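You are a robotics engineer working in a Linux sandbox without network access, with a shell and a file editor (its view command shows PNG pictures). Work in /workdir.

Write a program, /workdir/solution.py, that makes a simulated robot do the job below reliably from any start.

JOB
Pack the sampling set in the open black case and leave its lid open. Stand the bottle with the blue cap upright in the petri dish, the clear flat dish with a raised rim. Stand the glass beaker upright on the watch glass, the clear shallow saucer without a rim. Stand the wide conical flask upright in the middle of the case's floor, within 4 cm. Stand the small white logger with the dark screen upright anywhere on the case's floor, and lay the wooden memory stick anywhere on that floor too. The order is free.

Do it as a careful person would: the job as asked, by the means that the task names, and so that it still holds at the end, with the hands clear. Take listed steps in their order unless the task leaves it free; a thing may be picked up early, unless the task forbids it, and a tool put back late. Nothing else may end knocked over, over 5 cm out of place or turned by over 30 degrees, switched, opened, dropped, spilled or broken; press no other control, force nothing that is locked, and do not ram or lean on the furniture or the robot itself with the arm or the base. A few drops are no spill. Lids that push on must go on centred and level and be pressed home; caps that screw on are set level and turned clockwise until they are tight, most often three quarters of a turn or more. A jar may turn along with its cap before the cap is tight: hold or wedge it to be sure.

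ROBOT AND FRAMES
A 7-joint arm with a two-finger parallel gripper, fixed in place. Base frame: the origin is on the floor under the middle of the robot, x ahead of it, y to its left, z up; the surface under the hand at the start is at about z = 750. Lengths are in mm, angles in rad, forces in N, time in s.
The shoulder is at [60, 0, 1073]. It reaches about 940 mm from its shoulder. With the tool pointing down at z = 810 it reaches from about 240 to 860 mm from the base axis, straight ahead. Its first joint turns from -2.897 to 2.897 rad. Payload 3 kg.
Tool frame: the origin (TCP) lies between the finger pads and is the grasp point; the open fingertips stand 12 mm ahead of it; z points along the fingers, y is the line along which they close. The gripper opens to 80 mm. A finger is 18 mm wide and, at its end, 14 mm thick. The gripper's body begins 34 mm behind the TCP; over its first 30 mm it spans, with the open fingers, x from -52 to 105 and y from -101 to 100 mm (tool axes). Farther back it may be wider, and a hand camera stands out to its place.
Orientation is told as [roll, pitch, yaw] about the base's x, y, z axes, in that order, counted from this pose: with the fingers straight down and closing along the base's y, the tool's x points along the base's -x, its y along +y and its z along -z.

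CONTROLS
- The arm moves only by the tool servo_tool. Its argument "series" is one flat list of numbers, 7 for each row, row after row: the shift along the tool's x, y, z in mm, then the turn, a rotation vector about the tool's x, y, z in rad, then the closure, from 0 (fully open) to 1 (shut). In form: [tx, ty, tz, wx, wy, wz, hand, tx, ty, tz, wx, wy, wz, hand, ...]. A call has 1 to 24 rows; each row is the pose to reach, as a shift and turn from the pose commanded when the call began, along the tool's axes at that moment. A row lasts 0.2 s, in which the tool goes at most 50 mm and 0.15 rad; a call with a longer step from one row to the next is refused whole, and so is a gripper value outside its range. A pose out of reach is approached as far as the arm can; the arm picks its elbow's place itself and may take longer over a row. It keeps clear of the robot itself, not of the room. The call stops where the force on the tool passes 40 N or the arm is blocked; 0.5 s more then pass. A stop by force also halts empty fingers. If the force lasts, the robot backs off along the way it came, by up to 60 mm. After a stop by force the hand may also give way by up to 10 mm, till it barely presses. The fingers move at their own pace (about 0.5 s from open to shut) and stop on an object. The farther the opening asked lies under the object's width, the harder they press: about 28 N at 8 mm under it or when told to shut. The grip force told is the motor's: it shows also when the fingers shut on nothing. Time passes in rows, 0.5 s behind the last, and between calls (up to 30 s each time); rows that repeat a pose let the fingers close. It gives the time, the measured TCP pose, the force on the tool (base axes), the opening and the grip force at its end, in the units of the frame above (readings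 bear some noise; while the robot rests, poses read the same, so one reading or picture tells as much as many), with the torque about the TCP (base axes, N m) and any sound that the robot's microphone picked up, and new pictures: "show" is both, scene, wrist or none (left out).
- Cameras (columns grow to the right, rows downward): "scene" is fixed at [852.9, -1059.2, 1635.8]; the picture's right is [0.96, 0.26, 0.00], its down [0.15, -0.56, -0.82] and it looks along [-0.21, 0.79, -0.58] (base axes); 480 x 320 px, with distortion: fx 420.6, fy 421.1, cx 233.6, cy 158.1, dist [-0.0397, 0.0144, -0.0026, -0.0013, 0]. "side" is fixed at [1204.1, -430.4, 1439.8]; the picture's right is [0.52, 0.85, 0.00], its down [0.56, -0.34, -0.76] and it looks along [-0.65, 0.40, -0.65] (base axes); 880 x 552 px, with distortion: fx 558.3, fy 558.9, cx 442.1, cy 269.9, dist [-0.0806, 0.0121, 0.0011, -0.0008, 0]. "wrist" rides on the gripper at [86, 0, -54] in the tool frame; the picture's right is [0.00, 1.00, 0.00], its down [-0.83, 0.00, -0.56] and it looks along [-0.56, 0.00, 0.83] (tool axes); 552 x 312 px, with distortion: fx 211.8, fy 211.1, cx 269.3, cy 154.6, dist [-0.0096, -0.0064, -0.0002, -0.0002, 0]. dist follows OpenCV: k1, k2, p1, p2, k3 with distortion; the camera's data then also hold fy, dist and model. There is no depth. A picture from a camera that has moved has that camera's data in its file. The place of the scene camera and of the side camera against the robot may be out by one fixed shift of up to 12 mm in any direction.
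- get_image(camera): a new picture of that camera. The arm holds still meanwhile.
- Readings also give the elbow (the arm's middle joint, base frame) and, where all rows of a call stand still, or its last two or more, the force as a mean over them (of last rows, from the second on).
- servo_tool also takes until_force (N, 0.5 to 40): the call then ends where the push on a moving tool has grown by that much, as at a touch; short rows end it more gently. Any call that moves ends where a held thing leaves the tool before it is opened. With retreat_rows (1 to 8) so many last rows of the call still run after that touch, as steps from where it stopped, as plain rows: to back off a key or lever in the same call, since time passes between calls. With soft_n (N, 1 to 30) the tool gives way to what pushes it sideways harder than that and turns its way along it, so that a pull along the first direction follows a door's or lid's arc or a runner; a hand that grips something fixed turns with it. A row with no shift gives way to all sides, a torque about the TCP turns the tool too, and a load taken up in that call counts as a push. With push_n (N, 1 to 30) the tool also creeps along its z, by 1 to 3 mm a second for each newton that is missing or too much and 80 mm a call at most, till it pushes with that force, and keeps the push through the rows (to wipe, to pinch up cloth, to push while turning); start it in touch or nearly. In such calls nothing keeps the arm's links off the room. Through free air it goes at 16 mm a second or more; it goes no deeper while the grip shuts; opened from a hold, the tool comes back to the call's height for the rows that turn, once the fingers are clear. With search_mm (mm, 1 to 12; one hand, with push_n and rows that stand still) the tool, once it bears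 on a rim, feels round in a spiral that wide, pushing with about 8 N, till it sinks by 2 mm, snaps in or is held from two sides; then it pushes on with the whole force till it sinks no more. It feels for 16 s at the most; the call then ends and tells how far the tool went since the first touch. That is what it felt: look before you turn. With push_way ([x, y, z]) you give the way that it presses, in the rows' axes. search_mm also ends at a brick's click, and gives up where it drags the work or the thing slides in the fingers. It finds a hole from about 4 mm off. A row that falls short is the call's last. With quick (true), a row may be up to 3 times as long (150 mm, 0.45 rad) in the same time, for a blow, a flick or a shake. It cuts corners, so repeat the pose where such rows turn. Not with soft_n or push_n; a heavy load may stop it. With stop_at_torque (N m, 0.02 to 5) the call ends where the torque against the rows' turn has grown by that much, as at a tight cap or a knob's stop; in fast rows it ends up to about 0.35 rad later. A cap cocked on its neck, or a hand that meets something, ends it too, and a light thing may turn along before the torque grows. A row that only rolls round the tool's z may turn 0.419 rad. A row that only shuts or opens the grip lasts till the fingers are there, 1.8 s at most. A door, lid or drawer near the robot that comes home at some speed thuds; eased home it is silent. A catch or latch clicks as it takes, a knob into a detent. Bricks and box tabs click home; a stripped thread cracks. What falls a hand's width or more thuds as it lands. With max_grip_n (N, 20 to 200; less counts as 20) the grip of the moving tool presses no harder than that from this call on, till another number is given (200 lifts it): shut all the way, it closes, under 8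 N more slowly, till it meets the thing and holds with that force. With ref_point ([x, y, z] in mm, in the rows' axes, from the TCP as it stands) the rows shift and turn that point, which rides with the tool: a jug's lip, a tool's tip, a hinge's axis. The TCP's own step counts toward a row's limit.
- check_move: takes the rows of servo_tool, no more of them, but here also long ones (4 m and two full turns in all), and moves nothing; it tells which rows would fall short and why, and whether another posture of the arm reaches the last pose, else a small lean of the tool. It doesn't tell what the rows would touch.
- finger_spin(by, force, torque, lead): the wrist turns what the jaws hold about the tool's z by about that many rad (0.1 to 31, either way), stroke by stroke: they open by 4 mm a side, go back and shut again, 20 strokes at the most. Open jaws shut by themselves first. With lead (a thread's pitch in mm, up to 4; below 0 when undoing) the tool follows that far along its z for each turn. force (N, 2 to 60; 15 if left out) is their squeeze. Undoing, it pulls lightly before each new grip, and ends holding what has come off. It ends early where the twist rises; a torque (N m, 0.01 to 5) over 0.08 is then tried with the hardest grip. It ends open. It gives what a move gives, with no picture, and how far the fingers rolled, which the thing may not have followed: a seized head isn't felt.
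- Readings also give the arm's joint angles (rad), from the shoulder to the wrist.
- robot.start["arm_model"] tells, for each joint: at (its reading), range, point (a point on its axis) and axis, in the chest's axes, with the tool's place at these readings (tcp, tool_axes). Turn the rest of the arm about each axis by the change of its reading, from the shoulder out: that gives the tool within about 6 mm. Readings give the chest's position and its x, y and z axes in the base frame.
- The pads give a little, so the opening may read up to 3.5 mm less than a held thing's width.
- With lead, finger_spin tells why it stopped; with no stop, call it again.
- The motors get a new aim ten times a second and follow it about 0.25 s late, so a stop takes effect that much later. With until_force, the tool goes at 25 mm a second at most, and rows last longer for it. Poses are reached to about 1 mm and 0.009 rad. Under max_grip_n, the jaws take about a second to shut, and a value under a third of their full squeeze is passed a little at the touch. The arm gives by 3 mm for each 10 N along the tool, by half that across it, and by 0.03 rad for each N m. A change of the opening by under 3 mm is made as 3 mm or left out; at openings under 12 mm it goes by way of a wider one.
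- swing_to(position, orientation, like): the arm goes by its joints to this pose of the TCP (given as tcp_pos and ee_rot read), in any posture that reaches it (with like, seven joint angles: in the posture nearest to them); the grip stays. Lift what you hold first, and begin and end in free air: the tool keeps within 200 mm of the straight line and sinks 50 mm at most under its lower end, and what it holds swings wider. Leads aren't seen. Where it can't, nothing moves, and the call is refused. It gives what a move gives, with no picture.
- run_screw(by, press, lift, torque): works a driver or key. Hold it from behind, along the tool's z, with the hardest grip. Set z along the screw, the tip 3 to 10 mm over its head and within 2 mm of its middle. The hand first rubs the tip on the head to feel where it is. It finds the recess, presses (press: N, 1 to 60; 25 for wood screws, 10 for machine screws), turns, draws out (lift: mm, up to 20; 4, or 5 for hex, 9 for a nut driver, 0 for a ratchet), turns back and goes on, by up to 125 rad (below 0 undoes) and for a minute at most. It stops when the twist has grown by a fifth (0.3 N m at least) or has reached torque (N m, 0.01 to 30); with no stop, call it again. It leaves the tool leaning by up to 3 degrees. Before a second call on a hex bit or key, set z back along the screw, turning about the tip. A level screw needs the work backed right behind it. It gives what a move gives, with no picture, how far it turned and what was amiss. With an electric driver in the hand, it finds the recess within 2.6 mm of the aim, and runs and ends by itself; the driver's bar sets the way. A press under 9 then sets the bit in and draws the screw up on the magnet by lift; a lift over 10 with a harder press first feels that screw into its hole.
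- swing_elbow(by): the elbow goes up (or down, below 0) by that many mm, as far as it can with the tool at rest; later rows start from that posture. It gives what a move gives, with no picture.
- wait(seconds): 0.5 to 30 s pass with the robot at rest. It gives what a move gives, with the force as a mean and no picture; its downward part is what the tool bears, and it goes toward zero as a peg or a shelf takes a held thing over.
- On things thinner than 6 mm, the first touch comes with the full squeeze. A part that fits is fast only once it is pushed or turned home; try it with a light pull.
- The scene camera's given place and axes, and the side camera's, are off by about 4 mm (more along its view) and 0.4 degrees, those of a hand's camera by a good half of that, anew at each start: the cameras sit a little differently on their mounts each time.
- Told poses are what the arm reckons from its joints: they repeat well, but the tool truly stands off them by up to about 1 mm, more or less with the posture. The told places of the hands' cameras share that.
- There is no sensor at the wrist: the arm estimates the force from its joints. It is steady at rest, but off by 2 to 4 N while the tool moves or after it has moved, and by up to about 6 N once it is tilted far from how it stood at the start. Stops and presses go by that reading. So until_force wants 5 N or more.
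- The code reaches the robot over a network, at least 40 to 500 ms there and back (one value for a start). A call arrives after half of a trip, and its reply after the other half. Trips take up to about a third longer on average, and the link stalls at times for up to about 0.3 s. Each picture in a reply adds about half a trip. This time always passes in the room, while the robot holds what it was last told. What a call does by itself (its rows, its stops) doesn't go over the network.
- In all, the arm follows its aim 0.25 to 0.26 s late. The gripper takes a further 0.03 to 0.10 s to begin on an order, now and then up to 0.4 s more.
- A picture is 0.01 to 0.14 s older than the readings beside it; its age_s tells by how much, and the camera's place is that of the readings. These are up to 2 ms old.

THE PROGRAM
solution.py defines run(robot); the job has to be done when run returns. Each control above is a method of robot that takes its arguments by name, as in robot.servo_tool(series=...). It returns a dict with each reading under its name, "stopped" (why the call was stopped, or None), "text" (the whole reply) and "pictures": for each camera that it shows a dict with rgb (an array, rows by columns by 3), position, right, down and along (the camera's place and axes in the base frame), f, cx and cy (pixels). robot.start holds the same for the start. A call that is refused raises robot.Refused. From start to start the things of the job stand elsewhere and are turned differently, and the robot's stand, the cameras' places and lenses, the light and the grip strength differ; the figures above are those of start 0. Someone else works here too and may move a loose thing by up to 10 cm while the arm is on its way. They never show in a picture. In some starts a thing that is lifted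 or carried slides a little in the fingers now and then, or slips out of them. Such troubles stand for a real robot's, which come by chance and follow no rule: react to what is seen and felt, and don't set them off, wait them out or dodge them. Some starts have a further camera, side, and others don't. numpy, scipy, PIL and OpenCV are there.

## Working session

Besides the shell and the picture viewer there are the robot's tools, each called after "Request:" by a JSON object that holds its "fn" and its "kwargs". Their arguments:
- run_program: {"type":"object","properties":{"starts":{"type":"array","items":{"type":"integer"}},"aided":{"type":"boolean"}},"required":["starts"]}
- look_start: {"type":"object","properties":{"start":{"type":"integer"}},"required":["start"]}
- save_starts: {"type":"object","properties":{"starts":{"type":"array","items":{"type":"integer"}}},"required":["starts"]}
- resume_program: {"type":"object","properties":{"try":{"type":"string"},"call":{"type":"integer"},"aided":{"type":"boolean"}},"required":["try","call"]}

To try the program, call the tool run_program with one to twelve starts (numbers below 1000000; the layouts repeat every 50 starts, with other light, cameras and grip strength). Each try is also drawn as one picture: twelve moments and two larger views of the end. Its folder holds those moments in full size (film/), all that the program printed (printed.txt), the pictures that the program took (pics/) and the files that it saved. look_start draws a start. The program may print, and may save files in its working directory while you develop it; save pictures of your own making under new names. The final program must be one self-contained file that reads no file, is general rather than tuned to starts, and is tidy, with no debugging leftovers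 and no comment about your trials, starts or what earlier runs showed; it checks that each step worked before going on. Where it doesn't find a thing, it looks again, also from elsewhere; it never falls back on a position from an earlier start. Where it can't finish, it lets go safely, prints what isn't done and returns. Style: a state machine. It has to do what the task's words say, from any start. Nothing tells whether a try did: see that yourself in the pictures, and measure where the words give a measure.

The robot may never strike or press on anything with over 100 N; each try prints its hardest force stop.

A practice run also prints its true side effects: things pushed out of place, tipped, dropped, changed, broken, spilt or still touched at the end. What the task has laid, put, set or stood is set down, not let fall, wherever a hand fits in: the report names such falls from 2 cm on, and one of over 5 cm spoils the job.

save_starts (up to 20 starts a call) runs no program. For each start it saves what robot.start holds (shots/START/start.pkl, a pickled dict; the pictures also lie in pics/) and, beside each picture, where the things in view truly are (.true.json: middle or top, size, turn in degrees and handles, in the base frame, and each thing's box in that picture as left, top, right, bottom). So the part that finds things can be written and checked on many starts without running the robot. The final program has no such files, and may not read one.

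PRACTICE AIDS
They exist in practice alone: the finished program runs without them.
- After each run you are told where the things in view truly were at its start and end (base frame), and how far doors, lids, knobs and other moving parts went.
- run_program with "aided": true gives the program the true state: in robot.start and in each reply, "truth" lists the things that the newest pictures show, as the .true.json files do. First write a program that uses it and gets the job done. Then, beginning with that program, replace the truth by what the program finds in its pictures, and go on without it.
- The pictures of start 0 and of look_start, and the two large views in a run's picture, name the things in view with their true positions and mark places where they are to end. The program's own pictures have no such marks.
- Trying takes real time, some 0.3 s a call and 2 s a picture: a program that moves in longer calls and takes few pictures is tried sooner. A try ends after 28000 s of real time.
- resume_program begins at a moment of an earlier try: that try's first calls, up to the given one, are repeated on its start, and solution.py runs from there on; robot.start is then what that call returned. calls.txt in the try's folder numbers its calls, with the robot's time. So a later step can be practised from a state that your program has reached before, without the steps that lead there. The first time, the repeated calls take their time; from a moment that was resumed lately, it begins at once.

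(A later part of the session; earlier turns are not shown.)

Request:
{"fn": "run_program", "kwargs": {"starts": [436,437,438,439,440,441,442,443,444,445,446,447], "aided": false}}

```text
start 436: the program ran to its end; ended at 348 s after 174 calls; force stops 0; side effects: none; picture: runs/038_start436/film.png
truly, at the start (base frame, mm): wooden memory stick middle [787.0, 212.0, 851.0], turned -10.0 degrees; tool case top [603.0, -238.0, 754.0], turned 44.0 degrees; room logger middle [889.0, 120.0, 884.0], turned 50.0 degrees; water bottle middle [407.0, -161.0, 818.0], turned -52.0 degrees; petri dish middle [491.0, -251.0, 761.0], turned 134.0 degrees; lab beaker middle [491.0, -23.0, 797.0], turned 180.0 degrees; watch glass middle [621.0, -127.0, 759.0], turned 134.0 degrees; conical flask middle [194.0, -248.0, 822.0], turned 75.0 degrees; cap middle [407.0, -161.0, 879.0], turned -52.0 degrees; tool case lid middle [508.0, -138.0, 933.0], turned to 100.0 degrees (shut 0.0, open 100.0); 10 mm spanner middle [461.0, -167.0, 753.0], turned -127.0 degrees
truly, at the end (base frame, mm): wooden memory stick middle [580.0, -356.0, 759.0], turned -91.0 degrees; tool case top [606.0, -242.0, 754.0], turned 44.0 degrees; room logger middle [653.0, -177.0, 792.0], turned 103.0 degrees; water bottle middle [494.0, -258.0, 826.0], turned 156.0 degrees; petri dish middle [494.0, -255.0, 761.0], turned 134.0 degrees; lab beaker middle [569.0, -175.0, 811.0], turned -17.0 degrees; watch glass middle [569.0, -172.0, 760.0], turned 134.0 degrees; conical flask middle [582.0, -258.0, 826.0], turned 88.0 degrees; logger key middle [653.0, -177.0, 831.0], slid to -0.0 (shut 0.0, open 2.0); black box lid middle [703.0, -254.0, 789.0], turned -135.0 degrees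; cap middle [494.0, -258.0, 886.0], turned 156.0 degrees; tool case lid middle [511.0, -142.0, 933.0], turned to 100.0 degrees (shut 0.0, open 100.0); small black box middle [703.0, -252.0, 777.0], turned -135.0 degrees; vial cap middle [776.0, -355.0, 782.0], turned -45.0 degrees; vial cap middle [745.0, -386.0, 782.0], turned -45.0 degrees; tool case middle [606.0, -242.0, 770.0], turned 44.0 degrees
truly, parts that move: tool case lid turns from 0 (shut) to 100 (open) degrees: 100 at the start, 100 to 100 on the way, 100 at the end; space key slides from 0 (shut) to 3 (open) mm: -0 at the start, -0 to -0 on the way, -0 at the end; alt key slides from 0 (shut) to 3 (open) mm: -0 at the start, -0 to -0 on the way, -0 at the end; second alt key slides from 0 (shut) to 3 (open) mm: -0 at the start, -0 to -0 on the way, -0 at the end; fn key slides from 0 (shut) to 3 (open) mm: -0 at the start, -0 to -0 on the way, -0 at the end; letter b key slides from 0 (shut) to 3 (open) mm: -0 at the start, -0 to -0 on the way, -0 at the end; monitor screen turns from 0 (shut) to 14 (open) degrees: -0 at the start, -0 to -0 on the way, -0 at the end; prt key slides from 0 (shut) to 3 (open) mm: -0 at the start, -0 to -0 on the way, -0 at the end
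All five things are packed.

start 437: the program ran to its end; ended at 306 s after 149 calls; force stops 0; side effects: none; picture: runs/038_start437/film.png
truly, at the start (base frame, mm): wooden memory stick middle [628.0, 615.0, 851.0], turned -66.0 degrees; tool case top [745.0, -8.0, 754.0], turned -176.0 degrees; room logger middle [663.0, 672.0, 884.0], turned -12.0 degrees; water bottle middle [341.0, 9.0, 818.0], turned 176.0 degrees; petri dish middle [839.0, -70.0, 761.0], turned -86.0 degrees; lab beaker middle [413.0, 278.0, 797.0], turned -73.0 degrees; watch glass middle [659.0, -81.0, 759.0], turned -86.0 degrees; conical flask middle [385.0, -189.0, 822.0], turned 19.0 degrees; cap middle [341.0, 9.0, 879.0], turned 176.0 degrees; black box lid middle [682.0, 218.0, 785.0], turned -90.0 degrees; tool case lid middle [754.0, -146.0, 933.0], turned to 100.0 degrees (shut 0.0, open 100.0); small black box middle [683.0, 218.0, 773.0], turned -90.0 degrees; tool case middle [745.0, -8.0, 770.0], turned -176.0 degrees
truly, at the end (base frame, mm): wooden memory stick middle [662.0, 50.0, 759.0], turned 48.0 degrees; tool case top [745.0, -8.0, 754.0], turned -176.0 degrees; room logger middle [750.0, -88.0, 792.0], turned -177.0 degrees; water bottle middle [838.0, -70.0, 826.0], turned -76.0 degrees; petri dish middle [839.0, -70.0, 761.0], turned -86.0 degrees; lab beaker middle [659.0, -84.0, 811.0], turned 75.0 degrees; watch glass middle [659.0, -81.0, 759.0], turned -86.0 degrees; conical flask middle [745.0, -8.0, 826.0], turned -7.0 degrees; black box lid middle [682.0, 218.0, 785.0], turned -90.0 degrees; vial cap middle [850.0, 154.0, 782.0], turned 0.0 degrees; small black box middle [683.0, 218.0, 773.0], turned -90.0 degrees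; vial cap middle [850.0, 197.0, 782.0], turned 0.0 degrees; vial cap middle [893.0, 154.0, 782.0], turned 0.0 degrees; cap middle [838.0, -70.0, 886.0], turned -76.0 degrees; vial cap middle [907.0, 197.0, 782.0], turned 0.0 degrees; tool case middle [745.0, -8.0, 770.0], turned -176.0 degrees
truly, parts that move: tool case lid turns from 0 (shut) to 100 (open) degrees: 100 at the start, 100 to 100 on the way, 100 at the end; second alt key slides from 0 (shut) to 3 (open) mm: -0 at the start, -0 to -0 on the way, -0 at the end; space key slides from 0 (shut) to 3 (open) mm: -0 at the start, -0 to -0 on the way, -0 at the end; sys key slides from 0 (shut) to 3 (open) mm: -0 at the start, -0 to -0 on the way, -0 at the end; menu key slides from 0 (shut) to 3 (open) mm: -0 at the start, -0 to -0 on the way, -0 at the end; letter m key slides from 0 (shut) to 3 (open) mm: -0 at the start, -0 to -0 on the way, -0 at the end; comma key slides from 0 (shut) to 3 (open) mm: -0 at the start, -0 to -0 on the way, -0 at the end; logger key slides from 0 (shut) to 2 (open) mm: -0 at the start, -0 to -0 on the way, -0 at the end
All five things are packed.

start 438: the program ran to its end; ended at 225 s after 132 calls; force stops 0; side effects: none; picture: runs/038_start438/film.png
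truly, at the start (base frame, mm): wooden memory stick middle [399.0, 678.0, 851.0], turned 13.0 degrees; tool case top [600.0, 170.0, 754.0], turned -90.0 degrees; room logger middle [663.0, 672.0, 884.0], turned -12.0 degrees; water bottle middle [377.0, 71.0, 818.0], turned 53.0 degrees; petri dish middle [668.0, 260.0, 761.0], turned 0.0 degrees; lab beaker middle [416.0, 266.0, 797.0], turned 73.0 degrees; watch glass middle [668.0, 80.0, 759.0], turned 0.0 degrees; conical flask middle [585.0, -88.0, 822.0], turned -127.0 degrees; cap middle [377.0, 71.0, 879.0], turned 53.0 degrees; tool case lid middle [738.0, 170.0, 933.0], turned to 100.0 degrees (shut 0.0, open 100.0); tool case middle [600.0, 170.0, 770.0], turned -90.0 degrees
truly, at the end (base frame, mm): wooden memory stick middle [553.0, 89.0, 759.0], turned 75.0 degrees; tool case top [600.0, 170.0, 754.0], turned -90.0 degrees; room logger middle [552.0, 250.0, 792.0], turned 14.0 degrees; water bottle middle [667.0, 259.0, 826.0], turned -111.0 degrees; petri dish middle [668.0, 260.0, 761.0], turned 0.0 degrees; lab beaker middle [669.0, 81.0, 811.0], turned -132.0 degrees; watch glass middle [668.0, 80.0, 759.0], turned 0.0 degrees; conical flask middle [594.0, 167.0, 826.0], turned -68.0 degrees; logger key middle [552.0, 250.0, 831.0], slid to -0.0 (shut 0.0, open 2.0); cap middle [667.0, 259.0, 886.0], turned -111.0 degrees; tool case lid middle [738.0, 170.0, 933.0], turned to 100.0 degrees (shut 0.0, open 100.0); tool case middle [600.0, 170.0, 770.0], turned -90.0 degrees; small black box middle [752.0, 218.0, 792.0], turned -90.0 degrees; black box lid middle [764.0, 218.0, 793.0], turned -90.0 degrees; second ctrl key middle [498.0, 428.0, 771.0], slid to -0.0 (shut 0.0, open 3.0); left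 key middle [526.0, 428.0, 771.0], slid to -0.0 (shut 0.0, open 3.0)
truly, parts that move: tool case lid turns from 0 (shut) to 100 (open) degrees: 100 at the start, 100 to 100 on the way, 100 at the end; space key slides from 0 (shut) to 3 (open) mm: -0 at the start, -0 to -0 on the way, -0 at the end; second alt key slides from 0 (shut) to 3 (open) mm: -0 at the start, -0 to -0 on the way, -0 at the end; sys key slides from 0 (shut) to 3 (open) mm: -0 at the start, -0 to -0 on the way, -0 at the end; alt key slides from 0 (shut) to 3 (open) mm: -0 at the start, -0 to -0 on the way, -0 at the end; menu key slides from 0 (shut) to 3 (open) mm: -0 at the start, -0 to -0 on the way, -0 at the end; logger key slides from 0 (shut) to 2 (open) mm: -0 at the start, -0 to -0 on the way, -0 at the end; monitor screen turns from 0 (shut) to 14 (open) degrees: -0 at the start, -0.1 to -0 on the way, -0.1 at the end
All five things are packed.

start 439: the program ran to its end; ended at 242 s after 139 calls; force stops 0; side effects: none; picture: runs/038_start439/film.png
truly, at the start (base frame, mm): wooden memory stick middle [803.0, 127.0, 851.0], turned 55.0 degrees; tool case top [580.0, -268.0, 754.0], turned -135.0 degrees; room logger middle [869.0, 53.0, 884.0], turned 105.0 degrees; water bottle middle [298.0, -193.0, 818.0], turned 20.0 degrees; petri dish middle [691.0, -253.0, 761.0], turned -45.0 degrees; lab beaker middle [476.0, -86.0, 797.0], turned 100.0 degrees; watch glass middle [564.0, -380.0, 759.0], turned -45.0 degrees; conical flask middle [385.0, -429.0, 822.0], turned 169.0 degrees; cap middle [298.0, -193.0, 879.0], turned 20.0 degrees; tool case lid middle [677.0, -366.0, 933.0], turned to 100.0 degrees (shut 0.0, open 100.0); tool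 case middle [580.0, -268.0, 770.0], turned -135.0 degrees; 10 mm spanner middle [717.0, -330.0, 842.0], turned 47.0 degrees; small black box middle [721.0, -342.0, 792.0], turned -135.0 degrees; black box lid middle [730.0, -351.0, 793.0], turned -135.0 degrees
truly, at the end (base frame, mm): wooden memory stick middle [590.0, -190.0, 759.0], turned 90.0 degrees; tool case top [580.0, -268.0, 754.0], turned -135.0 degrees; room logger middle [501.0, -280.0, 792.0], turned -74.0 degrees; water bottle middle [691.0, -251.0, 826.0], turned -145.0 degrees; petri dish middle [691.0, -253.0, 761.0], turned -45.0 degrees; lab beaker middle [563.0, -379.0, 811.0], turned -45.0 degrees; watch glass middle [564.0, -380.0, 759.0], turned -45.0 degrees; conical flask middle [580.0, -269.0, 826.0], turned -146.0 degrees; logger key middle [501.0, -280.0, 831.0], slid to -0.0 (shut 0.0, open 2.0); cap middle [691.0, -251.0, 886.0], turned -145.0 degrees; tool case lid middle [677.0, -366.0, 933.0], turned to 100.0 degrees (shut 0.0, open 100.0); tool case middle [580.0, -268.0, 770.0], turned -135.0 degrees; 10 mm spanner middle [717.0, -330.0, 842.0], turned 47.0 degrees; small black box middle [721.0, -342.0, 792.0], turned -135.0 degrees; black box lid middle [730.0, -351.0, 793.0], turned -135.0 degrees; second ctrl key middle [690.0, -14.0, 771.0], slid to -0.0 (shut 0.0, open 3.0)
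truly, parts that move: tool case lid turns from 0 (shut) to 100 (open) degrees: 100 at the start, 100 to 100 on the way, 100 at the end; second alt key slides from 0 (shut) to 3 (open) mm: -0 at the start, -0 to -0 on the way, -0 at the end; space key slides from 0 (shut) to 3 (open) mm: -0 at the start, -0 to -0 on the way, -0 at the end; sys key slides from 0 (shut) to 3 (open) mm: -0 at the start, -0 to -0 on the way, -0 at the end; menu key slides from 0 (shut) to 3 (open) mm: -0 at the start, -0 to -0 on the way, -0 at the end; letter m key slides from 0 (shut) to 3 (open) mm: -0 at the start, -0 to -0 on the way, -0 at the end; right key slides from 0 (shut) to 3 (open) mm: -0 at the start, -0 to -0 on the way, -0 at the end; pad zero key slides from 0 (shut) to 3 (open) mm: -0 at the start, -0 to -0 on the way, -0 at the end
All five things are packed.

start 440: the program ran to its end; ended at 240 s after 133 calls; force stops 0; side effects: none; picture: runs/038_start440/film.png
truly, at the start (base frame, mm): wooden memory stick middle [501.0, 702.0, 851.0], turned 144.0 degrees; tool case top [600.0, 270.0, 754.0], turned -90.0 degrees; room logger middle [590.0, 707.0, 884.0], turned -7.0 degrees; water bottle middle [329.0, 157.0, 818.0], turned 133.0 degrees; petri dish middle [668.0, 360.0, 761.0], turned 0.0 degrees; lab beaker middle [343.0, 337.0, 797.0], turned -177.0 degrees; watch glass middle [668.0, 180.0, 759.0], turned 0.0 degrees; conical flask middle [546.0, -28.0, 822.0], turned -124.0 degrees; cap middle [329.0, 157.0, 879.0], turned 133.0 degrees; space key middle [355.0, 524.0, 771.0], slid to -0.0 (shut 0.0, open 3.0); second alt key middle [426.0, 526.0, 771.0], slid to -0.0 (shut 0.0, open 3.0); letter b key middle [352.0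, 543.0, 771.0], slid to -0.0 (shut 0.0, open 3.0); letter n key middle [371.0, 544.0, 771.0], slid to -0.0 (shut 0.0, open 3.0); alt key middle [284.0, 523.0, 771.0], slid to -0.0 (shut 0.0, open 3.0); letter v key middle [333.0, 543.0, 771.0], slid to -0.0 (shut 0.0, open 3.0); letter m key middle [390.0, 544.0, 771.0], slid to -0.0 (shut 0.0, open 3.0)
truly, at the end (base frame, mm): wooden memory stick middle [536.0, 351.0, 759.0], turned -135.0 degrees; tool case top [600.0, 270.0, 754.0], turned -90.0 degrees; room logger middle [569.0, 176.0, 792.0], turned -1.0 degrees; water bottle middle [669.0, 360.0, 826.0], turned -62.0 degrees; petri dish middle [668.0, 360.0, 761.0], turned 0.0 degrees; lab beaker middle [667.0, 179.0, 811.0], turned 13.0 degrees; watch glass middle [668.0, 180.0, 759.0], turned 0.0 degrees; conical flask middle [594.0, 267.0, 826.0], turned -64.0 degrees; logger key middle [569.0, 176.0, 831.0], slid to -0.0 (shut 0.0, open 2.0); tool case lid middle [738.0, 270.0, 933.0], turned to 100.0 degrees (shut 0.0, open 100.0); cap middle [669.0, 360.0, 886.0], turned -62.0 degrees; tool case middle [600.0, 270.0, 770.0], turned -90.0 degrees; 10 mm spanner middle [740.0, 324.0, 842.0], turned 92.0 degrees; small black box middle [752.0, 318.0, 792.0], turned -90.0 degrees; black box lid middle [764.0, 318.0, 793.0], turned -90.0 degrees; vial cap middle [850.0, 254.0, 782.0], turned 0.0 degrees
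truly, parts that move: space key slides from 0 (shut) to 3 (open) mm: -0 at the start, -0 to -0 on the way, -0 at the end; second alt key slides from 0 (shut) to 3 (open) mm: -0 at the start, -0 to -0 on the way, -0 at the end; letter b key slides from 0 (shut) to 3 (open) mm: -0 at the start, -0 to -0 on the way, -0 at the end; letter n key slides from 0 (shut) to 3 (open) mm: -0 at the start, -0 to -0 on the way, -0 at the end; alt key slides from 0 (shut) to 3 (open) mm: -0 at the start, -0 to -0 on the way, -0 at the end; letter v key slides from 0 (shut) to 3 (open) mm: -0 at the start, -0 to -0 on the way, -0 at the end; letter m key slides from 0 (shut) to 3 (open) mm: -0 at the start, -0 to -0 on the way, -0 at the end; tool case lid turns from 0 (shut) to 100 (open) degrees: 100 at the start, 100 to 100 on the way, 100 at the end
All five things are packed.

start 441: the program ran to its end; ended at 272 s after 157 calls; force stops 0; side effects: none; picture: runs/038_start441/film.png
truly, at the start (base frame, mm): wooden memory stick middle [449.0, 710.0, 851.0], turned 98.0 degrees; tool case top [657.0, 246.0, 754.0], turned 179.0 degrees; room logger middle [539.0, 702.0, 884.0], turned -146.0 degrees; water bottle middle [299.0, 267.0, 818.0], turned 91.0 degrees; petri dish middle [746.0, 176.0, 761.0], turned -91.0 degrees; lab beaker middle [358.0, 360.0, 797.0], turned 77.0 degrees; watch glass middle [566.0, 180.0, 759.0], turned -91.0 degrees; conical flask middle [518.0, 42.0, 822.0], turned -147.0 degrees; cap middle [299.0, 267.0, 879.0], turned 91.0 degrees; lot tag middle [16.0, 696.0, 1330.0], turned 0.0 degrees; ctrl key middle [236.0, 522.0, 771.0], slid to -0.0 (shut 0.0, open 3.0); shift key middle [236.0, 541.0, 771.0],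 slid to -0.0 (shut 0.0, open 3.0); fn key middle [260.0, 522.0, 771.0], slid to -0.0 (shut 0.0, open 3.0); caps key middle [240.0, 560.0, 771.0], slid to -0.0 (shut 0.0, open 3.0); backslash key middle [257.0, 541.0, 771.0], slid to -0.0 (shut 0.0, open 3.0); tab key middle [238.0, 579.0, 771.0], slid to -0.0 (shut 0.0, open 3.0)
truly, at the end (base frame, mm): wooden memory stick middle [578.0, 295.0, 759.0], turned 164.0 degrees; tool case top [657.0, 246.0, 754.0], turned 179.0 degrees; room logger middle [643.0, 310.0, 792.0], turned -166.0 degrees; water bottle middle [746.0, 178.0, 826.0], turned -150.0 degrees; petri dish middle [746.0, 176.0, 761.0], turned -91.0 degrees; lab beaker middle [567.0, 179.0, 811.0], turned 146.0 degrees; watch glass middle [566.0, 180.0, 759.0], turned -91.0 degrees; conical flask middle [655.0, 238.0, 826.0], turned 77.0 degrees; tool case lid middle [655.0, 108.0, 933.0], turned to 100.0 degrees (shut 0.0, open 100.0); cap middle [746.0, 178.0, 886.0], turned -150.0 degrees; logger key middle [643.0, 310.0, 831.0], slid to -0.0 (shut 0.0, open 2.0); small black box middle [742.0, 300.0, 815.0], turned -89.0 degrees; black box lid middle [760.0, 301.0, 817.0], turned -89.0 degrees; tool case middle [657.0, 246.0, 770.0], turned 179.0 degrees; 10 mm spanner middle [706.0, 85.0, 753.0], turned 7.0 degrees; vial cap middle [850.0, 254.0, 782.0], turned 0.0 degrees
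truly, parts that move: ctrl key slides from 0 (shut) to 3 (open) mm: -0 at the start, -0 to -0 on the way, -0 at the end; shift key slides from 0 (shut) to 3 (open) mm: -0 at the start, -0 to -0 on the way, -0 at the end; fn key slides from 0 (shut) to 3 (open) mm: -0 at the start, -0 to -0 on the way, -0 at the end; caps key slides from 0 (shut) to 3 (open) mm: -0 at the start, -0 to -0 on the way, -0 at the end; backslash key slides from 0 (shut) to 3 (open) mm: -0 at the start, -0 to -0 on the way, -0 at the end; tab key slides from 0 (shut) to 3 (open) mm: -0 at the start, -0 to -0 on the way, -0 at the end; tool case lid turns from 0 (shut) to 100 (open) degrees: 100 at the start, 100 to 100 on the way, 100 at the end; space key slides from 0 (shut) to 3 (open) mm: -0 at the start, -0 to -0 on the way, -0 at the end
All five things are packed.

start 442: the program ran to its end; ended at 222 s after 132 calls; force stops 0; side effects: none; picture: runs/038_start442/film.png
truly, at the start (base frame, mm): wooden memory stick middle [463.0, 716.0, 851.0], turned 93.0 degrees; tool case top [600.0, 270.0, 754.0], turned -90.0 degrees; room logger middle [575.0, 694.0, 884.0], turned -171.0 degrees; water bottle middle [362.0, 90.0, 818.0], turned 21.0 degrees; petri dish middle [668.0, 360.0, 761.0], turned 0.0 degrees; lab beaker middle [419.0, 303.0, 797.0], turned -8.0 degrees; watch glass middle [668.0, 180.0, 759.0], turned 0.0 degrees; conical flask middle [549.0, -73.0, 822.0], turned -142.0 degrees; cap middle [362.0, 90.0, 879.0], turned 21.0 degrees; tool case lid middle [738.0, 270.0, 933.0], turned to 100.0 degrees (shut 0.0, open 100.0); tool case middle [600.0, 270.0, 770.0], turned -90.0 degrees; 10 mm spanner middle [740.0, 324.0, 842.0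], turned 92.0 degrees; small black box middle [752.0, 318.0, 792.0], turned -90.0 degrees; black box lid middle [764.0, 318.0, 793.0], turned -90.0 degrees
truly, at the end (base frame, mm): wooden memory stick middle [536.0, 349.0, 759.0], turned -135.0 degrees; tool case top [600.0, 270.0, 754.0], turned -90.0 degrees; room logger middle [537.0, 189.0, 792.0], turned 45.0 degrees; water bottle middle [667.0, 358.0, 826.0], turned -175.0 degrees; petri dish middle [668.0, 360.0, 761.0], turned 0.0 degrees; lab beaker middle [670.0, 179.0, 811.0], turned -178.0 degrees; watch glass middle [668.0, 180.0, 759.0], turned 0.0 degrees; conical flask middle [602.0, 269.0, 826.0], turned -98.0 degrees; logger key middle [537.0, 189.0, 831.0], slid to -0.0 (shut 0.0, open 2.0); cap middle [667.0, 358.0, 886.0], turned -175.0 degrees; tool case lid middle [738.0, 270.0, 933.0], turned to 100.0 degrees (shut 0.0, open 100.0); tool case middle [600.0, 270.0, 770.0], turned -90.0 degrees; 10 mm spanner middle [740.0, 324.0, 842.0], turned 92.0 degrees; small black box middle [752.0, 318.0, 792.0], turned -90.0 degrees; black box lid middle [764.0, 318.0, 793.0], turned -90.0 degrees; second ctrl key middle [498.0, 528.0, 771.0], slid to -0.0 (shut 0.0, open 3.0)
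truly, parts that move: tool case lid turns from 0 (shut) to 100 (open) degrees: 100 at the start, 100 to 100 on the way, 100 at the end; space key slides from 0 (shut) to 3 (open) mm: -0 at the start, -0 to -0 on the way, -0 at the end; second alt key slides from 0 (shut) to 3 (open) mm: -0 at the start, -0 to -0 on the way, -0 at the end; sys key slides from 0 (shut) to 3 (open) mm: -0 at the start, -0 to -0 on the way, -0 at the end; alt key slides from 0 (shut) to 3 (open) mm: -0 at the start, -0 to -0 on the way, -0 at the end; menu key slides from 0 (shut) to 3 (open) mm: -0 at the start, -0 to -0 on the way, -0 at the end; logger key slides from 0 (shut) to 2 (open) mm: -0 at the start, -0 to -0 on the way, -0 at the end; prt key slides from 0 (shut) to 3 (open) mm: -0 at the start, -0 to -0 on the way, -0 at the end
All five things are packed.

start 443: the program ran to its end; ended at 275 s after 170 calls; force stops 0; side effects: none; picture: runs/038_start443/film.png
truly, at the start (base frame, mm): wooden memory stick middle [755.0, 273.0, 851.0], turned -139.0 degrees; tool case top [571.0, -252.0, 754.0], turned 43.0 degrees; room logger middle [943.0, 83.0, 884.0], turned -136.0 degrees; water bottle middle [410.0, -30.0, 818.0], turned 29.0 degrees; petri dish middle [459.0, -263.0, 761.0], turned 133.0 degrees; lab beaker middle [465.0, 65.0, 797.0], turned -113.0 degrees; watch glass middle [591.0, -141.0, 759.0], turned 133.0 degrees; conical flask middle [122.0, -259.0, 822.0], turned 105.0 degrees; tool case lid middle [477.0, -151.0, 933.0], turned to 100.0 degrees (shut 0.0, open 100.0); cap middle [410.0, -30.0, 879.0], turned 29.0 degrees; 10 mm spanner middle [425.0, -170.0, 753.0], turned -128.0 degrees; black box lid middle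 [655.0, -228.0, 808.0], turned -137.0 degrees; tool case middle [571.0, -252.0, 770.0], turned 43.0 degrees; small black box middle [658.0, -226.0, 796.0], turned -137.0 degrees
truly, at the end (base frame, mm): wooden memory stick middle [556.0, -351.0, 759.0], turned -92.0 degrees; tool case top [571.0, -252.0, 754.0], turned 43.0 degrees; room logger middle [614.0, -319.0, 792.0], turned -92.0 degrees; water bottle middle [457.0, -262.0, 826.0], turned -80.0 degrees; petri dish middle [459.0, -263.0, 761.0], turned 133.0 degrees; lab beaker middle [593.0, -141.0, 811.0], turned 150.0 degrees; watch glass middle [591.0, -141.0, 759.0], turned 133.0 degrees; conical flask middle [553.0, -265.0, 826.0], turned 178.0 degrees; logger key middle [614.0, -319.0, 831.0], slid to -0.0 (shut 0.0, open 2.0); black box lid middle [671.0, -214.0, 812.0], turned -138.0 degrees; cap middle [457.0, -262.0, 886.0], turned -80.0 degrees; small black box middle [674.0, -212.0, 800.0], turned -138.0 degrees; tool case lid middle [477.0, -151.0, 933.0], turned to 100.0 degrees (shut 0.0, open 100.0); vial cap middle [745.0, -386.0, 782.0], turned -45.0 degrees; vial cap middle [776.0, -355.0, 782.0], turned -45.0 degrees; tool case middle [571.0, -252.0, 770.0], turned 43.0 degrees
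truly, parts that move: tool case lid turns from 0 (shut) to 100 (open) degrees: 100 at the start, 100 to 100 on the way, 100 at the end; space key slides from 0 (shut) to 3 (open) mm: -0 at the start, -0 to -0 on the way, -0 at the end; second alt key slides from 0 (shut) to 3 (open) mm: -0 at the start, -0 to -0 on the way, -0 at the end; logger key slides from 0 (shut) to 2 (open) mm: -0 at the start, -0 to -0 on the way, -0 at the end; monitor screen turns from 0 (shut) to 14 (open) degrees: -0 at the start, -0 to -0 on the way, -0 at the end; prt key slides from 0 (shut) to 3 (open) mm: -0 at the start, -0 to -0 on the way, -0 at the end; scr key slides from 0 (shut) to 3 (open) mm: -0 at the start, -0 to -0 on the way, -0 at the end; function twelve key slides from 0 (shut) to 3 (open) mm: -0 at the start, -0 to -0 on the way, -0 at the end
The bottle slid in the fingers; taking it anew.
All five things are packed.

start 444: the program ran to its end; ended at 254 s after 154 calls; force stops 0; side effects: none; picture: runs/038_start444/film.png
truly, at the start (base frame, mm): wooden memory stick middle [749.0, 172.0, 851.0], turned 10.0 degrees; tool case top [515.0, -271.0, 754.0], turned -123.0 degrees; room logger middle [945.0, -7.0, 884.0], turned 148.0 degrees; water bottle middle [322.0, -135.0, 818.0], turned 58.0 degrees; petri dish middle [621.0, -232.0, 761.0], turned -33.0 degrees; lab beaker middle [461.0, 1.0, 797.0], turned 67.0 degrees; watch glass middle [524.0, -384.0, 759.0], turned -33.0 degrees; conical flask middle [217.0, -360.0, 822.0], turned -77.0 degrees; cap middle [322.0, -135.0, 879.0], turned 58.0 degrees; tool case lid middle [631.0, -346.0, 933.0], turned to 100.0 degrees (shut 0.0, open 100.0); tool case middle [515.0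, -271.0, 770.0], turned -123.0 degrees
truly, at the end (base frame, mm): wooden memory stick middle [519.0, -180.0, 759.0], turned -92.0 degrees; tool case top [515.0, -271.0, 754.0], turned -123.0 degrees; room logger middle [426.0, -292.0, 792.0], turned -77.0 degrees; water bottle middle [619.0, -235.0, 826.0], turned -94.0 degrees; petri dish middle [621.0, -232.0, 761.0], turned -33.0 degrees; lab beaker middle [524.0, -383.0, 811.0], turned -76.0 degrees; watch glass middle [524.0, -384.0, 759.0], turned -33.0 degrees; conical flask middle [506.0, -269.0, 826.0], turned -79.0 degrees; logger key middle [426.0, -292.0, 831.0], slid to -0.0 (shut 0.0, open 2.0); cap middle [619.0, -235.0, 886.0], turned -94.0 degrees; tool case lid middle [631.0, -346.0, 933.0], turned to 100.0 degrees (shut 0.0, open 100.0); tool case middle [515.0, -271.0, 770.0], turned -123.0 degrees; black box lid middle [698.0, -315.0, 790.0], turned -117.0 degrees; small black box middle [696.0, -315.0, 778.0], turned -117.0 degrees; menu key middle [672.0, 2.0, 771.0], slid to -0.0 (shut 0.0, open 3.0); sys key middle [655.0, 19.0, 771.0], slid to -0.0 (shut 0.0, open 3.0)
truly, parts that move: tool case lid turns from 0 (shut) to 100 (open) degrees: 100 at the start, 100 to 100 on the way, 100 at the end; chromatograph standby key slides from 0 (shut) to 2 (open) mm: -0 at the start, -0 to -0 on the way, -0 at the end; space key slides from 0 (shut) to 3 (open) mm: -0 at the start, -0 to -0 on the way, -0 at the end; second alt key slides from 0 (shut) to 3 (open) mm: -0 at the start, -0 to -0 on the way, -0 at the end; sys key slides from 0 (shut) to 3 (open) mm: -0 at the start, -0 to -0 on the way, -0 at the end; letter m key slides from 0 (shut) to 3 (open) mm: -0 at the start, -0 to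 -0 on the way, -0 at the end; comma key slides from 0 (shut) to 3 (open) mm: -0 at the start, -0 to -0 on the way, -0 at the end; alt key slides from 0 (shut) to 3 (open) mm: -0 at the start, -0 to -0 on the way, -0 at the end
The bottle slid in the fingers; taking it anew.
All five things are packed.

start 445: the program ran to its end; ended at 240 s after 149 calls; force stops 0; side effects: none; picture: runs/038_start445/film.png
truly, at the start (base frame, mm): wooden memory stick middle [409.0, 715.0, 851.0], turned -158.0 degrees; tool case top [632.0, 241.0, 754.0], turned 95.0 degrees; room logger middle [623.0, 713.0, 884.0], turned -159.0 degrees; water bottle middle [345.0, 141.0, 818.0], turned -162.0 degrees; petri dish middle [572.0, 145.0, 761.0], turned -175.0 degrees; lab beaker middle [387.0, 343.0, 797.0], turned 110.0 degrees; watch glass middle [556.0, 324.0, 759.0], turned -175.0 degrees; conical flask middle [397.0, -34.0, 822.0], turned 24.0 degrees; tool case lid middle [494.0, 228.0, 933.0], turned to 100.0 degrees (shut 0.0, open 100.0); cap middle [345.0, 141.0, 879.0], turned -162.0 degrees; 10 mm spanner middle [480.0, 176.0, 753.0], turned -78.0 degrees
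truly, at the end (base frame, mm): wooden memory stick middle [704.0, 166.0, 759.0], turned -160.0 degrees; tool case top [632.0, 241.0, 754.0], turned 95.0 degrees; room logger middle [658.0, 146.0, 792.0], turned -85.0 degrees; water bottle middle [576.0, 143.0, 826.0], turned 98.0 degrees; petri dish middle [572.0, 145.0, 761.0], turned -175.0 degrees; lab beaker middle [556.0, 326.0, 811.0], turned -40.0 degrees; watch glass middle [556.0, 324.0, 759.0], turned -175.0 degrees; conical flask middle [634.0, 241.0, 826.0], turned 59.0 degrees; cap middle [576.0, 143.0, 886.0], turned 98.0 degrees; logger key middle [658.0, 146.0, 831.0], slid to -0.0 (shut 0.0, open 2.0); small black box middle [808.0, 318.0, 793.0], turned -96.0 degrees; tool case lid middle [494.0, 228.0, 933.0], turned to 100.0 degrees (shut 0.0, open 100.0); black box lid middle [815.0, 316.0, 783.0], turned -96.0 degrees; tool case middle [632.0, 241.0, 770.0], turned 95.0 degrees; vial cap middle [893.0, 254.0, 782.0], turned 0.0 degrees; vial cap middle [908.0, 297.0, 782.0], turned 0.0 degrees
truly, parts that move: tool case lid turns from 0 (shut) to 100 (open) degrees: 100 at the start, 100 to 100 on the way, 100 at the end; space key slides from 0 (shut) to 3 (open) mm: -0 at the start, -0 to -0 on the way, -0 at the end; second alt key slides from 0 (shut) to 3 (open) mm: -0 at the start, -0 to -0 on the way, -0 at the end; chromatograph standby key slides from 0 (shut) to 2 (open) mm: -0 at the start, -0 to -0 on the way, -0 at the end; sys key slides from 0 (shut) to 3 (open) mm: -0 at the start, -0 to -0 on the way, -0 at the end; prt key slides from 0 (shut) to 3 (open) mm: -0 at the start, -0 to -0 on the way, -0 at the end; scr key slides from 0 (shut) to 3 (open) mm: -0 at the start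, -0 to -0 on the way, -0 at the end; function twelve key slides from 0 (shut) to 3 (open) mm: -0 at the start, -0 to -0 on the way, -0 at the end
All five things are packed.

start 446: the program ran to its end; ended at 282 s after 156 calls; force stops 0; side effects: none; picture: runs/038_start446/film.png
truly, at the start (base frame, mm): wooden memory stick middle [514.0, 557.0, 851.0], turned 84.0 degrees; tool case top [675.0, 74.0, 754.0], turned 145.0 degrees; room logger middle [713.0, 622.0, 884.0], turned -12.0 degrees; water bottle middle [382.0, -31.0, 818.0], turned 62.0 degrees; petri dish middle [709.0, -33.0, 761.0], turned -125.0 degrees; lab beaker middle [387.0, 187.0, 797.0], turned 80.0 degrees; watch glass middle [562.0, 70.0, 759.0], turned -125.0 degrees; conical flask middle [548.0, -191.0, 822.0], turned -162.0 degrees; cap middle [382.0, -31.0, 879.0], turned 62.0 degrees; tool case lid middle [595.0, -39.0, 933.0], turned to 100.0 degrees (shut 0.0, open 100.0); 10 mm spanner middle [625.0, -86.0, 753.0], turned -26.0 degrees; tool case middle [675.0, 74.0, 770.0], turned 145.0 degrees
truly, at the end (base frame, mm): wooden memory stick middle [648.0, 171.0, 759.0], turned 84.0 degrees; tool case top [675.0, 74.0, 754.0], turned 145.0 degrees; room logger middle [630.0, 7.0, 792.0], turned 144.0 degrees; water bottle middle [710.0, -32.0, 826.0], turned -153.0 degrees; petri dish middle [709.0, -33.0, 761.0], turned -125.0 degrees; lab beaker middle [562.0, 68.0, 811.0], turned 70.0 degrees; watch glass middle [562.0, 70.0, 759.0], turned -125.0 degrees; conical flask middle [678.0, 79.0, 826.0], turned 133.0 degrees; small black box middle [818.0, 194.0, 814.0], turned -83.0 degrees; black box lid middle [830.0, 195.0, 814.0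], turned -83.0 degrees; cap middle [710.0, -32.0, 886.0], turned -153.0 degrees; tool case lid middle [595.0, -39.0, 933.0], turned to 100.0 degrees (shut 0.0, open 100.0); logger key middle [630.0, 7.0, 831.0], slid to -0.0 (shut 0.0, open 2.0); tool case middle [675.0, 74.0, 770.0], turned 145.0 degrees; vial cap middle [900.0, 147.0, 782.0], turned 0.0 degrees; vial cap middle [900.0, 104.0, 782.0], turned 0.0 degrees
truly, parts that move: tool case lid turns from 0 (shut) to 100 (open) degrees: 100 at the start, 100 to 100 on the way, 100 at the end; space key slides from 0 (shut) to 3 (open) mm: -0 at the start, -0 to -0 on the way, -0 at the end; second alt key slides from 0 (shut) to 3 (open) mm: -0 at the start, -0 to -0 on the way, -0 at the end; sys key slides from 0 (shut) to 3 (open) mm: -0 at the start, -0 to -0 on the way, -0 at the end; alt key slides from 0 (shut) to 3 (open) mm: -0 at the start, -0 to -0 on the way, -0 at the end; letter n key slides from 0 (shut) to 3 (open) mm: -0 at the start, -0 to -0 on the way, -0 at the end; monitor screen turns from 0 (shut) to 14 (open) degrees: -0 at the start, -0.1 to -0 on the way, -0.1 at the end; prt key slides from 0 (shut) to 3 (open) mm: -0 at the start, -0 to -0 on the way, -0 at the end
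The logger slid in the fingers; taking it anew.
All five things are packed.

start 447: the program ran to its end; ended at 239 s after 141 calls; force stops 0; side effects: none; picture: runs/038_start447/film.png
truly, at the start (base frame, mm): wooden memory stick middle [396.0, 735.0, 851.0], turned -109.0 degrees; tool case top [607.0, 282.0, 754.0], turned 11.0 degrees; room logger middle [608.0, 700.0, 884.0], turned 8.0 degrees; water bottle middle [335.0, 208.0, 818.0], turned 69.0 degrees; petri dish middle [505.0, 331.0, 761.0], turned 101.0 degrees; lab beaker middle [303.0, 333.0, 797.0], turned -85.0 degrees; watch glass middle [682.0, 367.0, 759.0], turned 101.0 degrees; conical flask middle [596.0, 3.0, 822.0], turned -55.0 degrees; cap middle [335.0, 208.0, 879.0], turned 69.0 degrees; tool case lid middle [579.0, 417.0, 933.0], turned to 100.0 degrees (shut 0.0, open 100.0); tool case middle [607.0, 282.0, 770.0], turned 11.0 degrees; 10 mm spanner middle [525.0, 429.0, 753.0], turned -161.0 degrees; sys key middle [450.0, 526.0, 771.0], slid to -0.0 (shut 0.0, open 3.0); second alt key middle [426.0, 526.0, 771.0], slid to -0.0 (shut 0.0, open 3.0); menu key middle [474.0, 527.0, 771.0], slid to -0.0 (shut 0.0, open 3.0); second ctrl key middle [498.0, 528.0, 771.0], slid to -0.0 (shut 0.0, open 3.0)
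truly, at the end (base frame, mm): wooden memory stick middle [710.0, 269.0, 759.0], turned -108.0 degrees; tool case top [607.0, 282.0, 754.0], turned 11.0 degrees; room logger middle [539.0, 218.0, 792.0], turned 162.0 degrees; water bottle middle [508.0, 327.0, 826.0], turned -25.0 degrees; petri dish middle [505.0, 331.0, 761.0], turned 101.0 degrees; lab beaker middle [684.0, 365.0, 811.0], turned 147.0 degrees; watch glass middle [682.0, 367.0, 759.0], turned 102.0 degrees; conical flask middle [610.0, 282.0, 826.0], turned -44.0 degrees; logger key middle [539.0, 218.0, 831.0], slid to -0.0 (shut 0.0, open 2.0); cap middle [508.0, 327.0, 886.0], turned -25.0 degrees; tool case lid middle [579.0, 417.0, 933.0], turned to 100.0 degrees (shut 0.0, open 100.0); tool case middle [607.0, 282.0, 770.0], turned 11.0 degrees; small black box middle [806.0, 325.0, 793.0], turned -91.0 degrees; black box lid middle [813.0, 324.0, 784.0], turned -91.0 degrees; vial cap middle [893.0, 254.0, 782.0], turned 0.0 degrees; 10 mm spanner middle [525.0, 429.0, 753.0], turned -161.0 degrees
truly, parts that move: tool case lid turns from 0 (shut) to 100 (open) degrees: 100 at the start, 100 to 100 on the way, 100 at the end; sys key slides from 0 (shut) to 3 (open) mm: -0 at the start, -0 to -0 on the way, -0 at the end; second alt key slides from 0 (shut) to 3 (open) mm: -0 at the start, -0 to -0 on the way, -0 at the end; menu key slides from 0 (shut) to 3 (open) mm: -0 at the start, -0 to -0 on the way, -0 at the end; second ctrl key slides from 0 (shut) to 3 (open) mm: -0 at the start, -0 to -0 on the way, -0 at the end; space key slides from 0 (shut) to 3 (open) mm: -0 at the start, -0 to -0 on the way, -0 at the end; monitor screen turns from 0 (shut) to 14 (open) degrees: -0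 at the start, -0 to -0 on the way, -0 at the end; logger key slides from 0 (shut) to 2 (open) mm: -0 at the start, -0 to -0 on the way, -0 at the end
All five things are packed.
```

View /workdir/runs/038_start436/film.png

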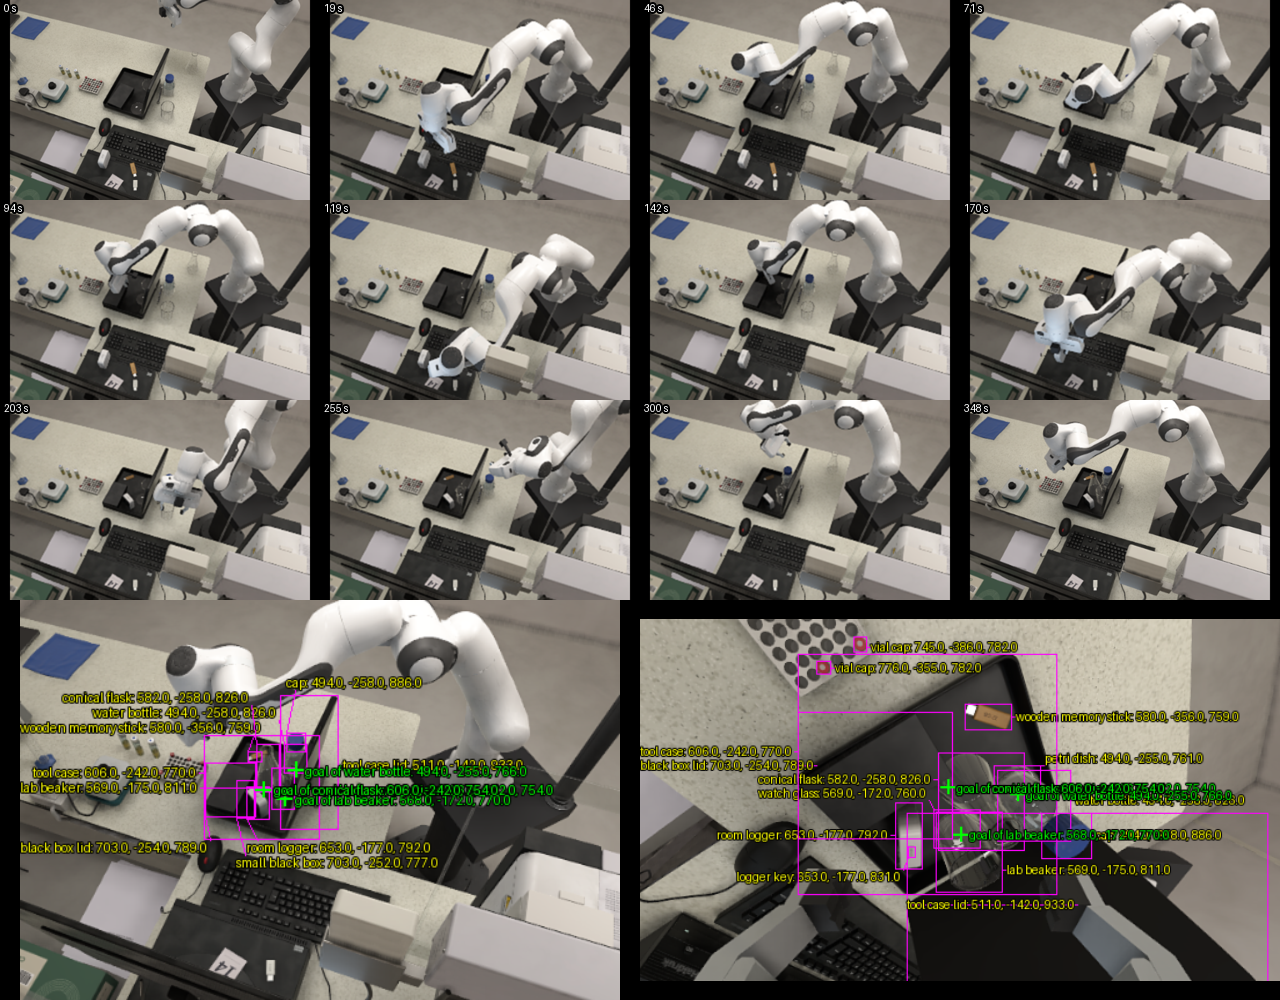

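View /workdir/runs/038_start443/film.png

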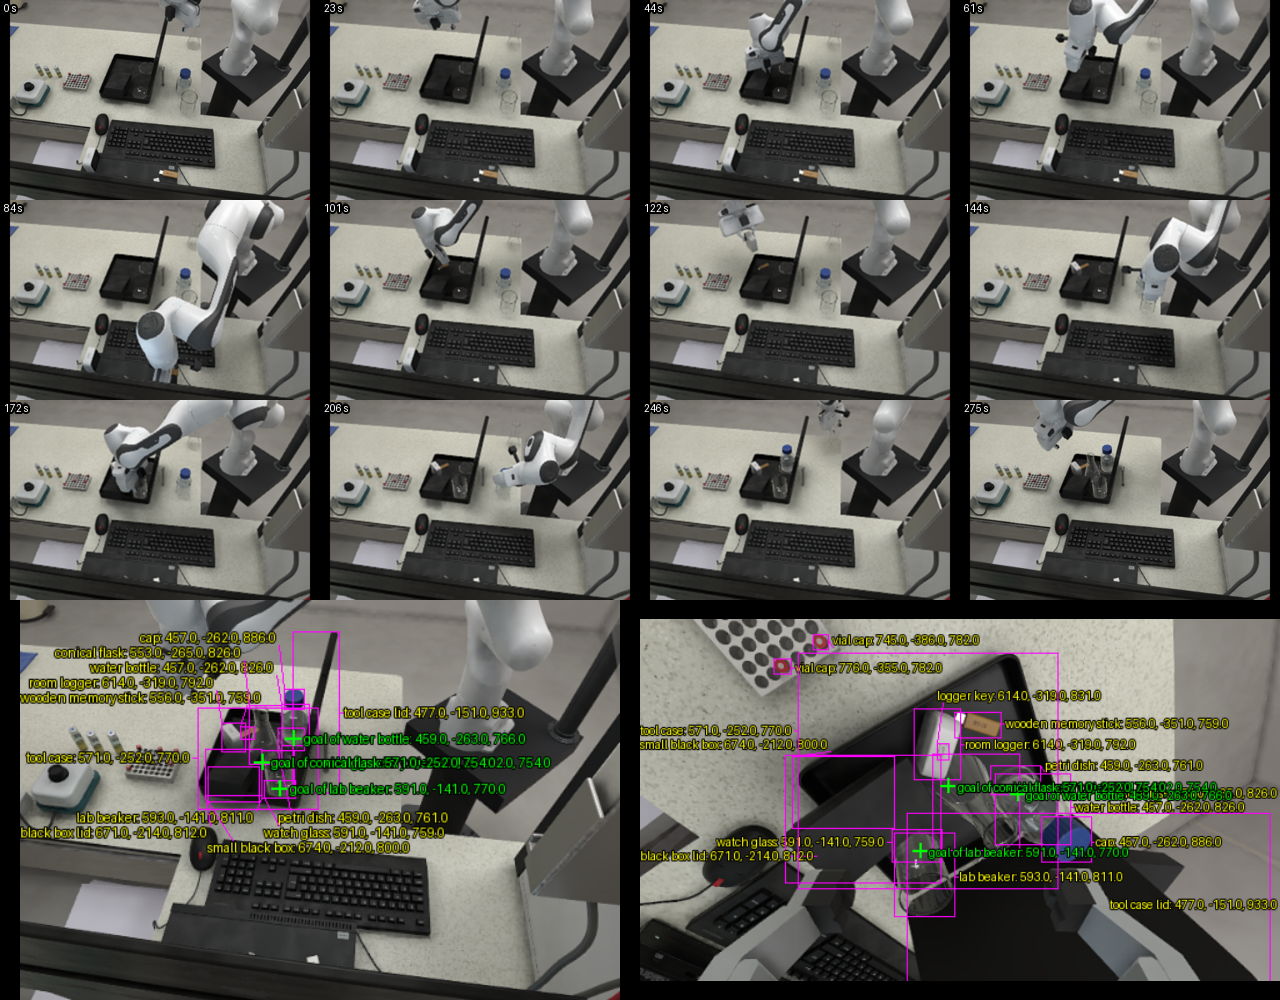

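```bash
cd /workdir && md5sum solution.py runs/038_start447/solution.py; ls runs/038_start447 runs/038_start447/film; cat runs/038_*/printed.txt | sort | uniq -c
```

```text
5582c52a8edbc9f6342bfe8310116d9b  solution.py
5582c52a8edbc9f6342bfe8310116d9b  runs/038_start447/solution.py
runs/038_start447:
calls.txt
film
film.png
pics
printed.txt
solution.py

runs/038_start447/film:
00_0s.png
01_22s.png
02_41s.png
03_55s.png
04_73s.png
05_90s.png
06_110s.png
07_133s.png
08_159s.png
09_178s.png
10_211s.png
11_239s.png
     12 All five things are packed.
      2 The bottle slid in the fingers; taking it anew.
      1 The logger slid in the fingers; taking it anew.
```

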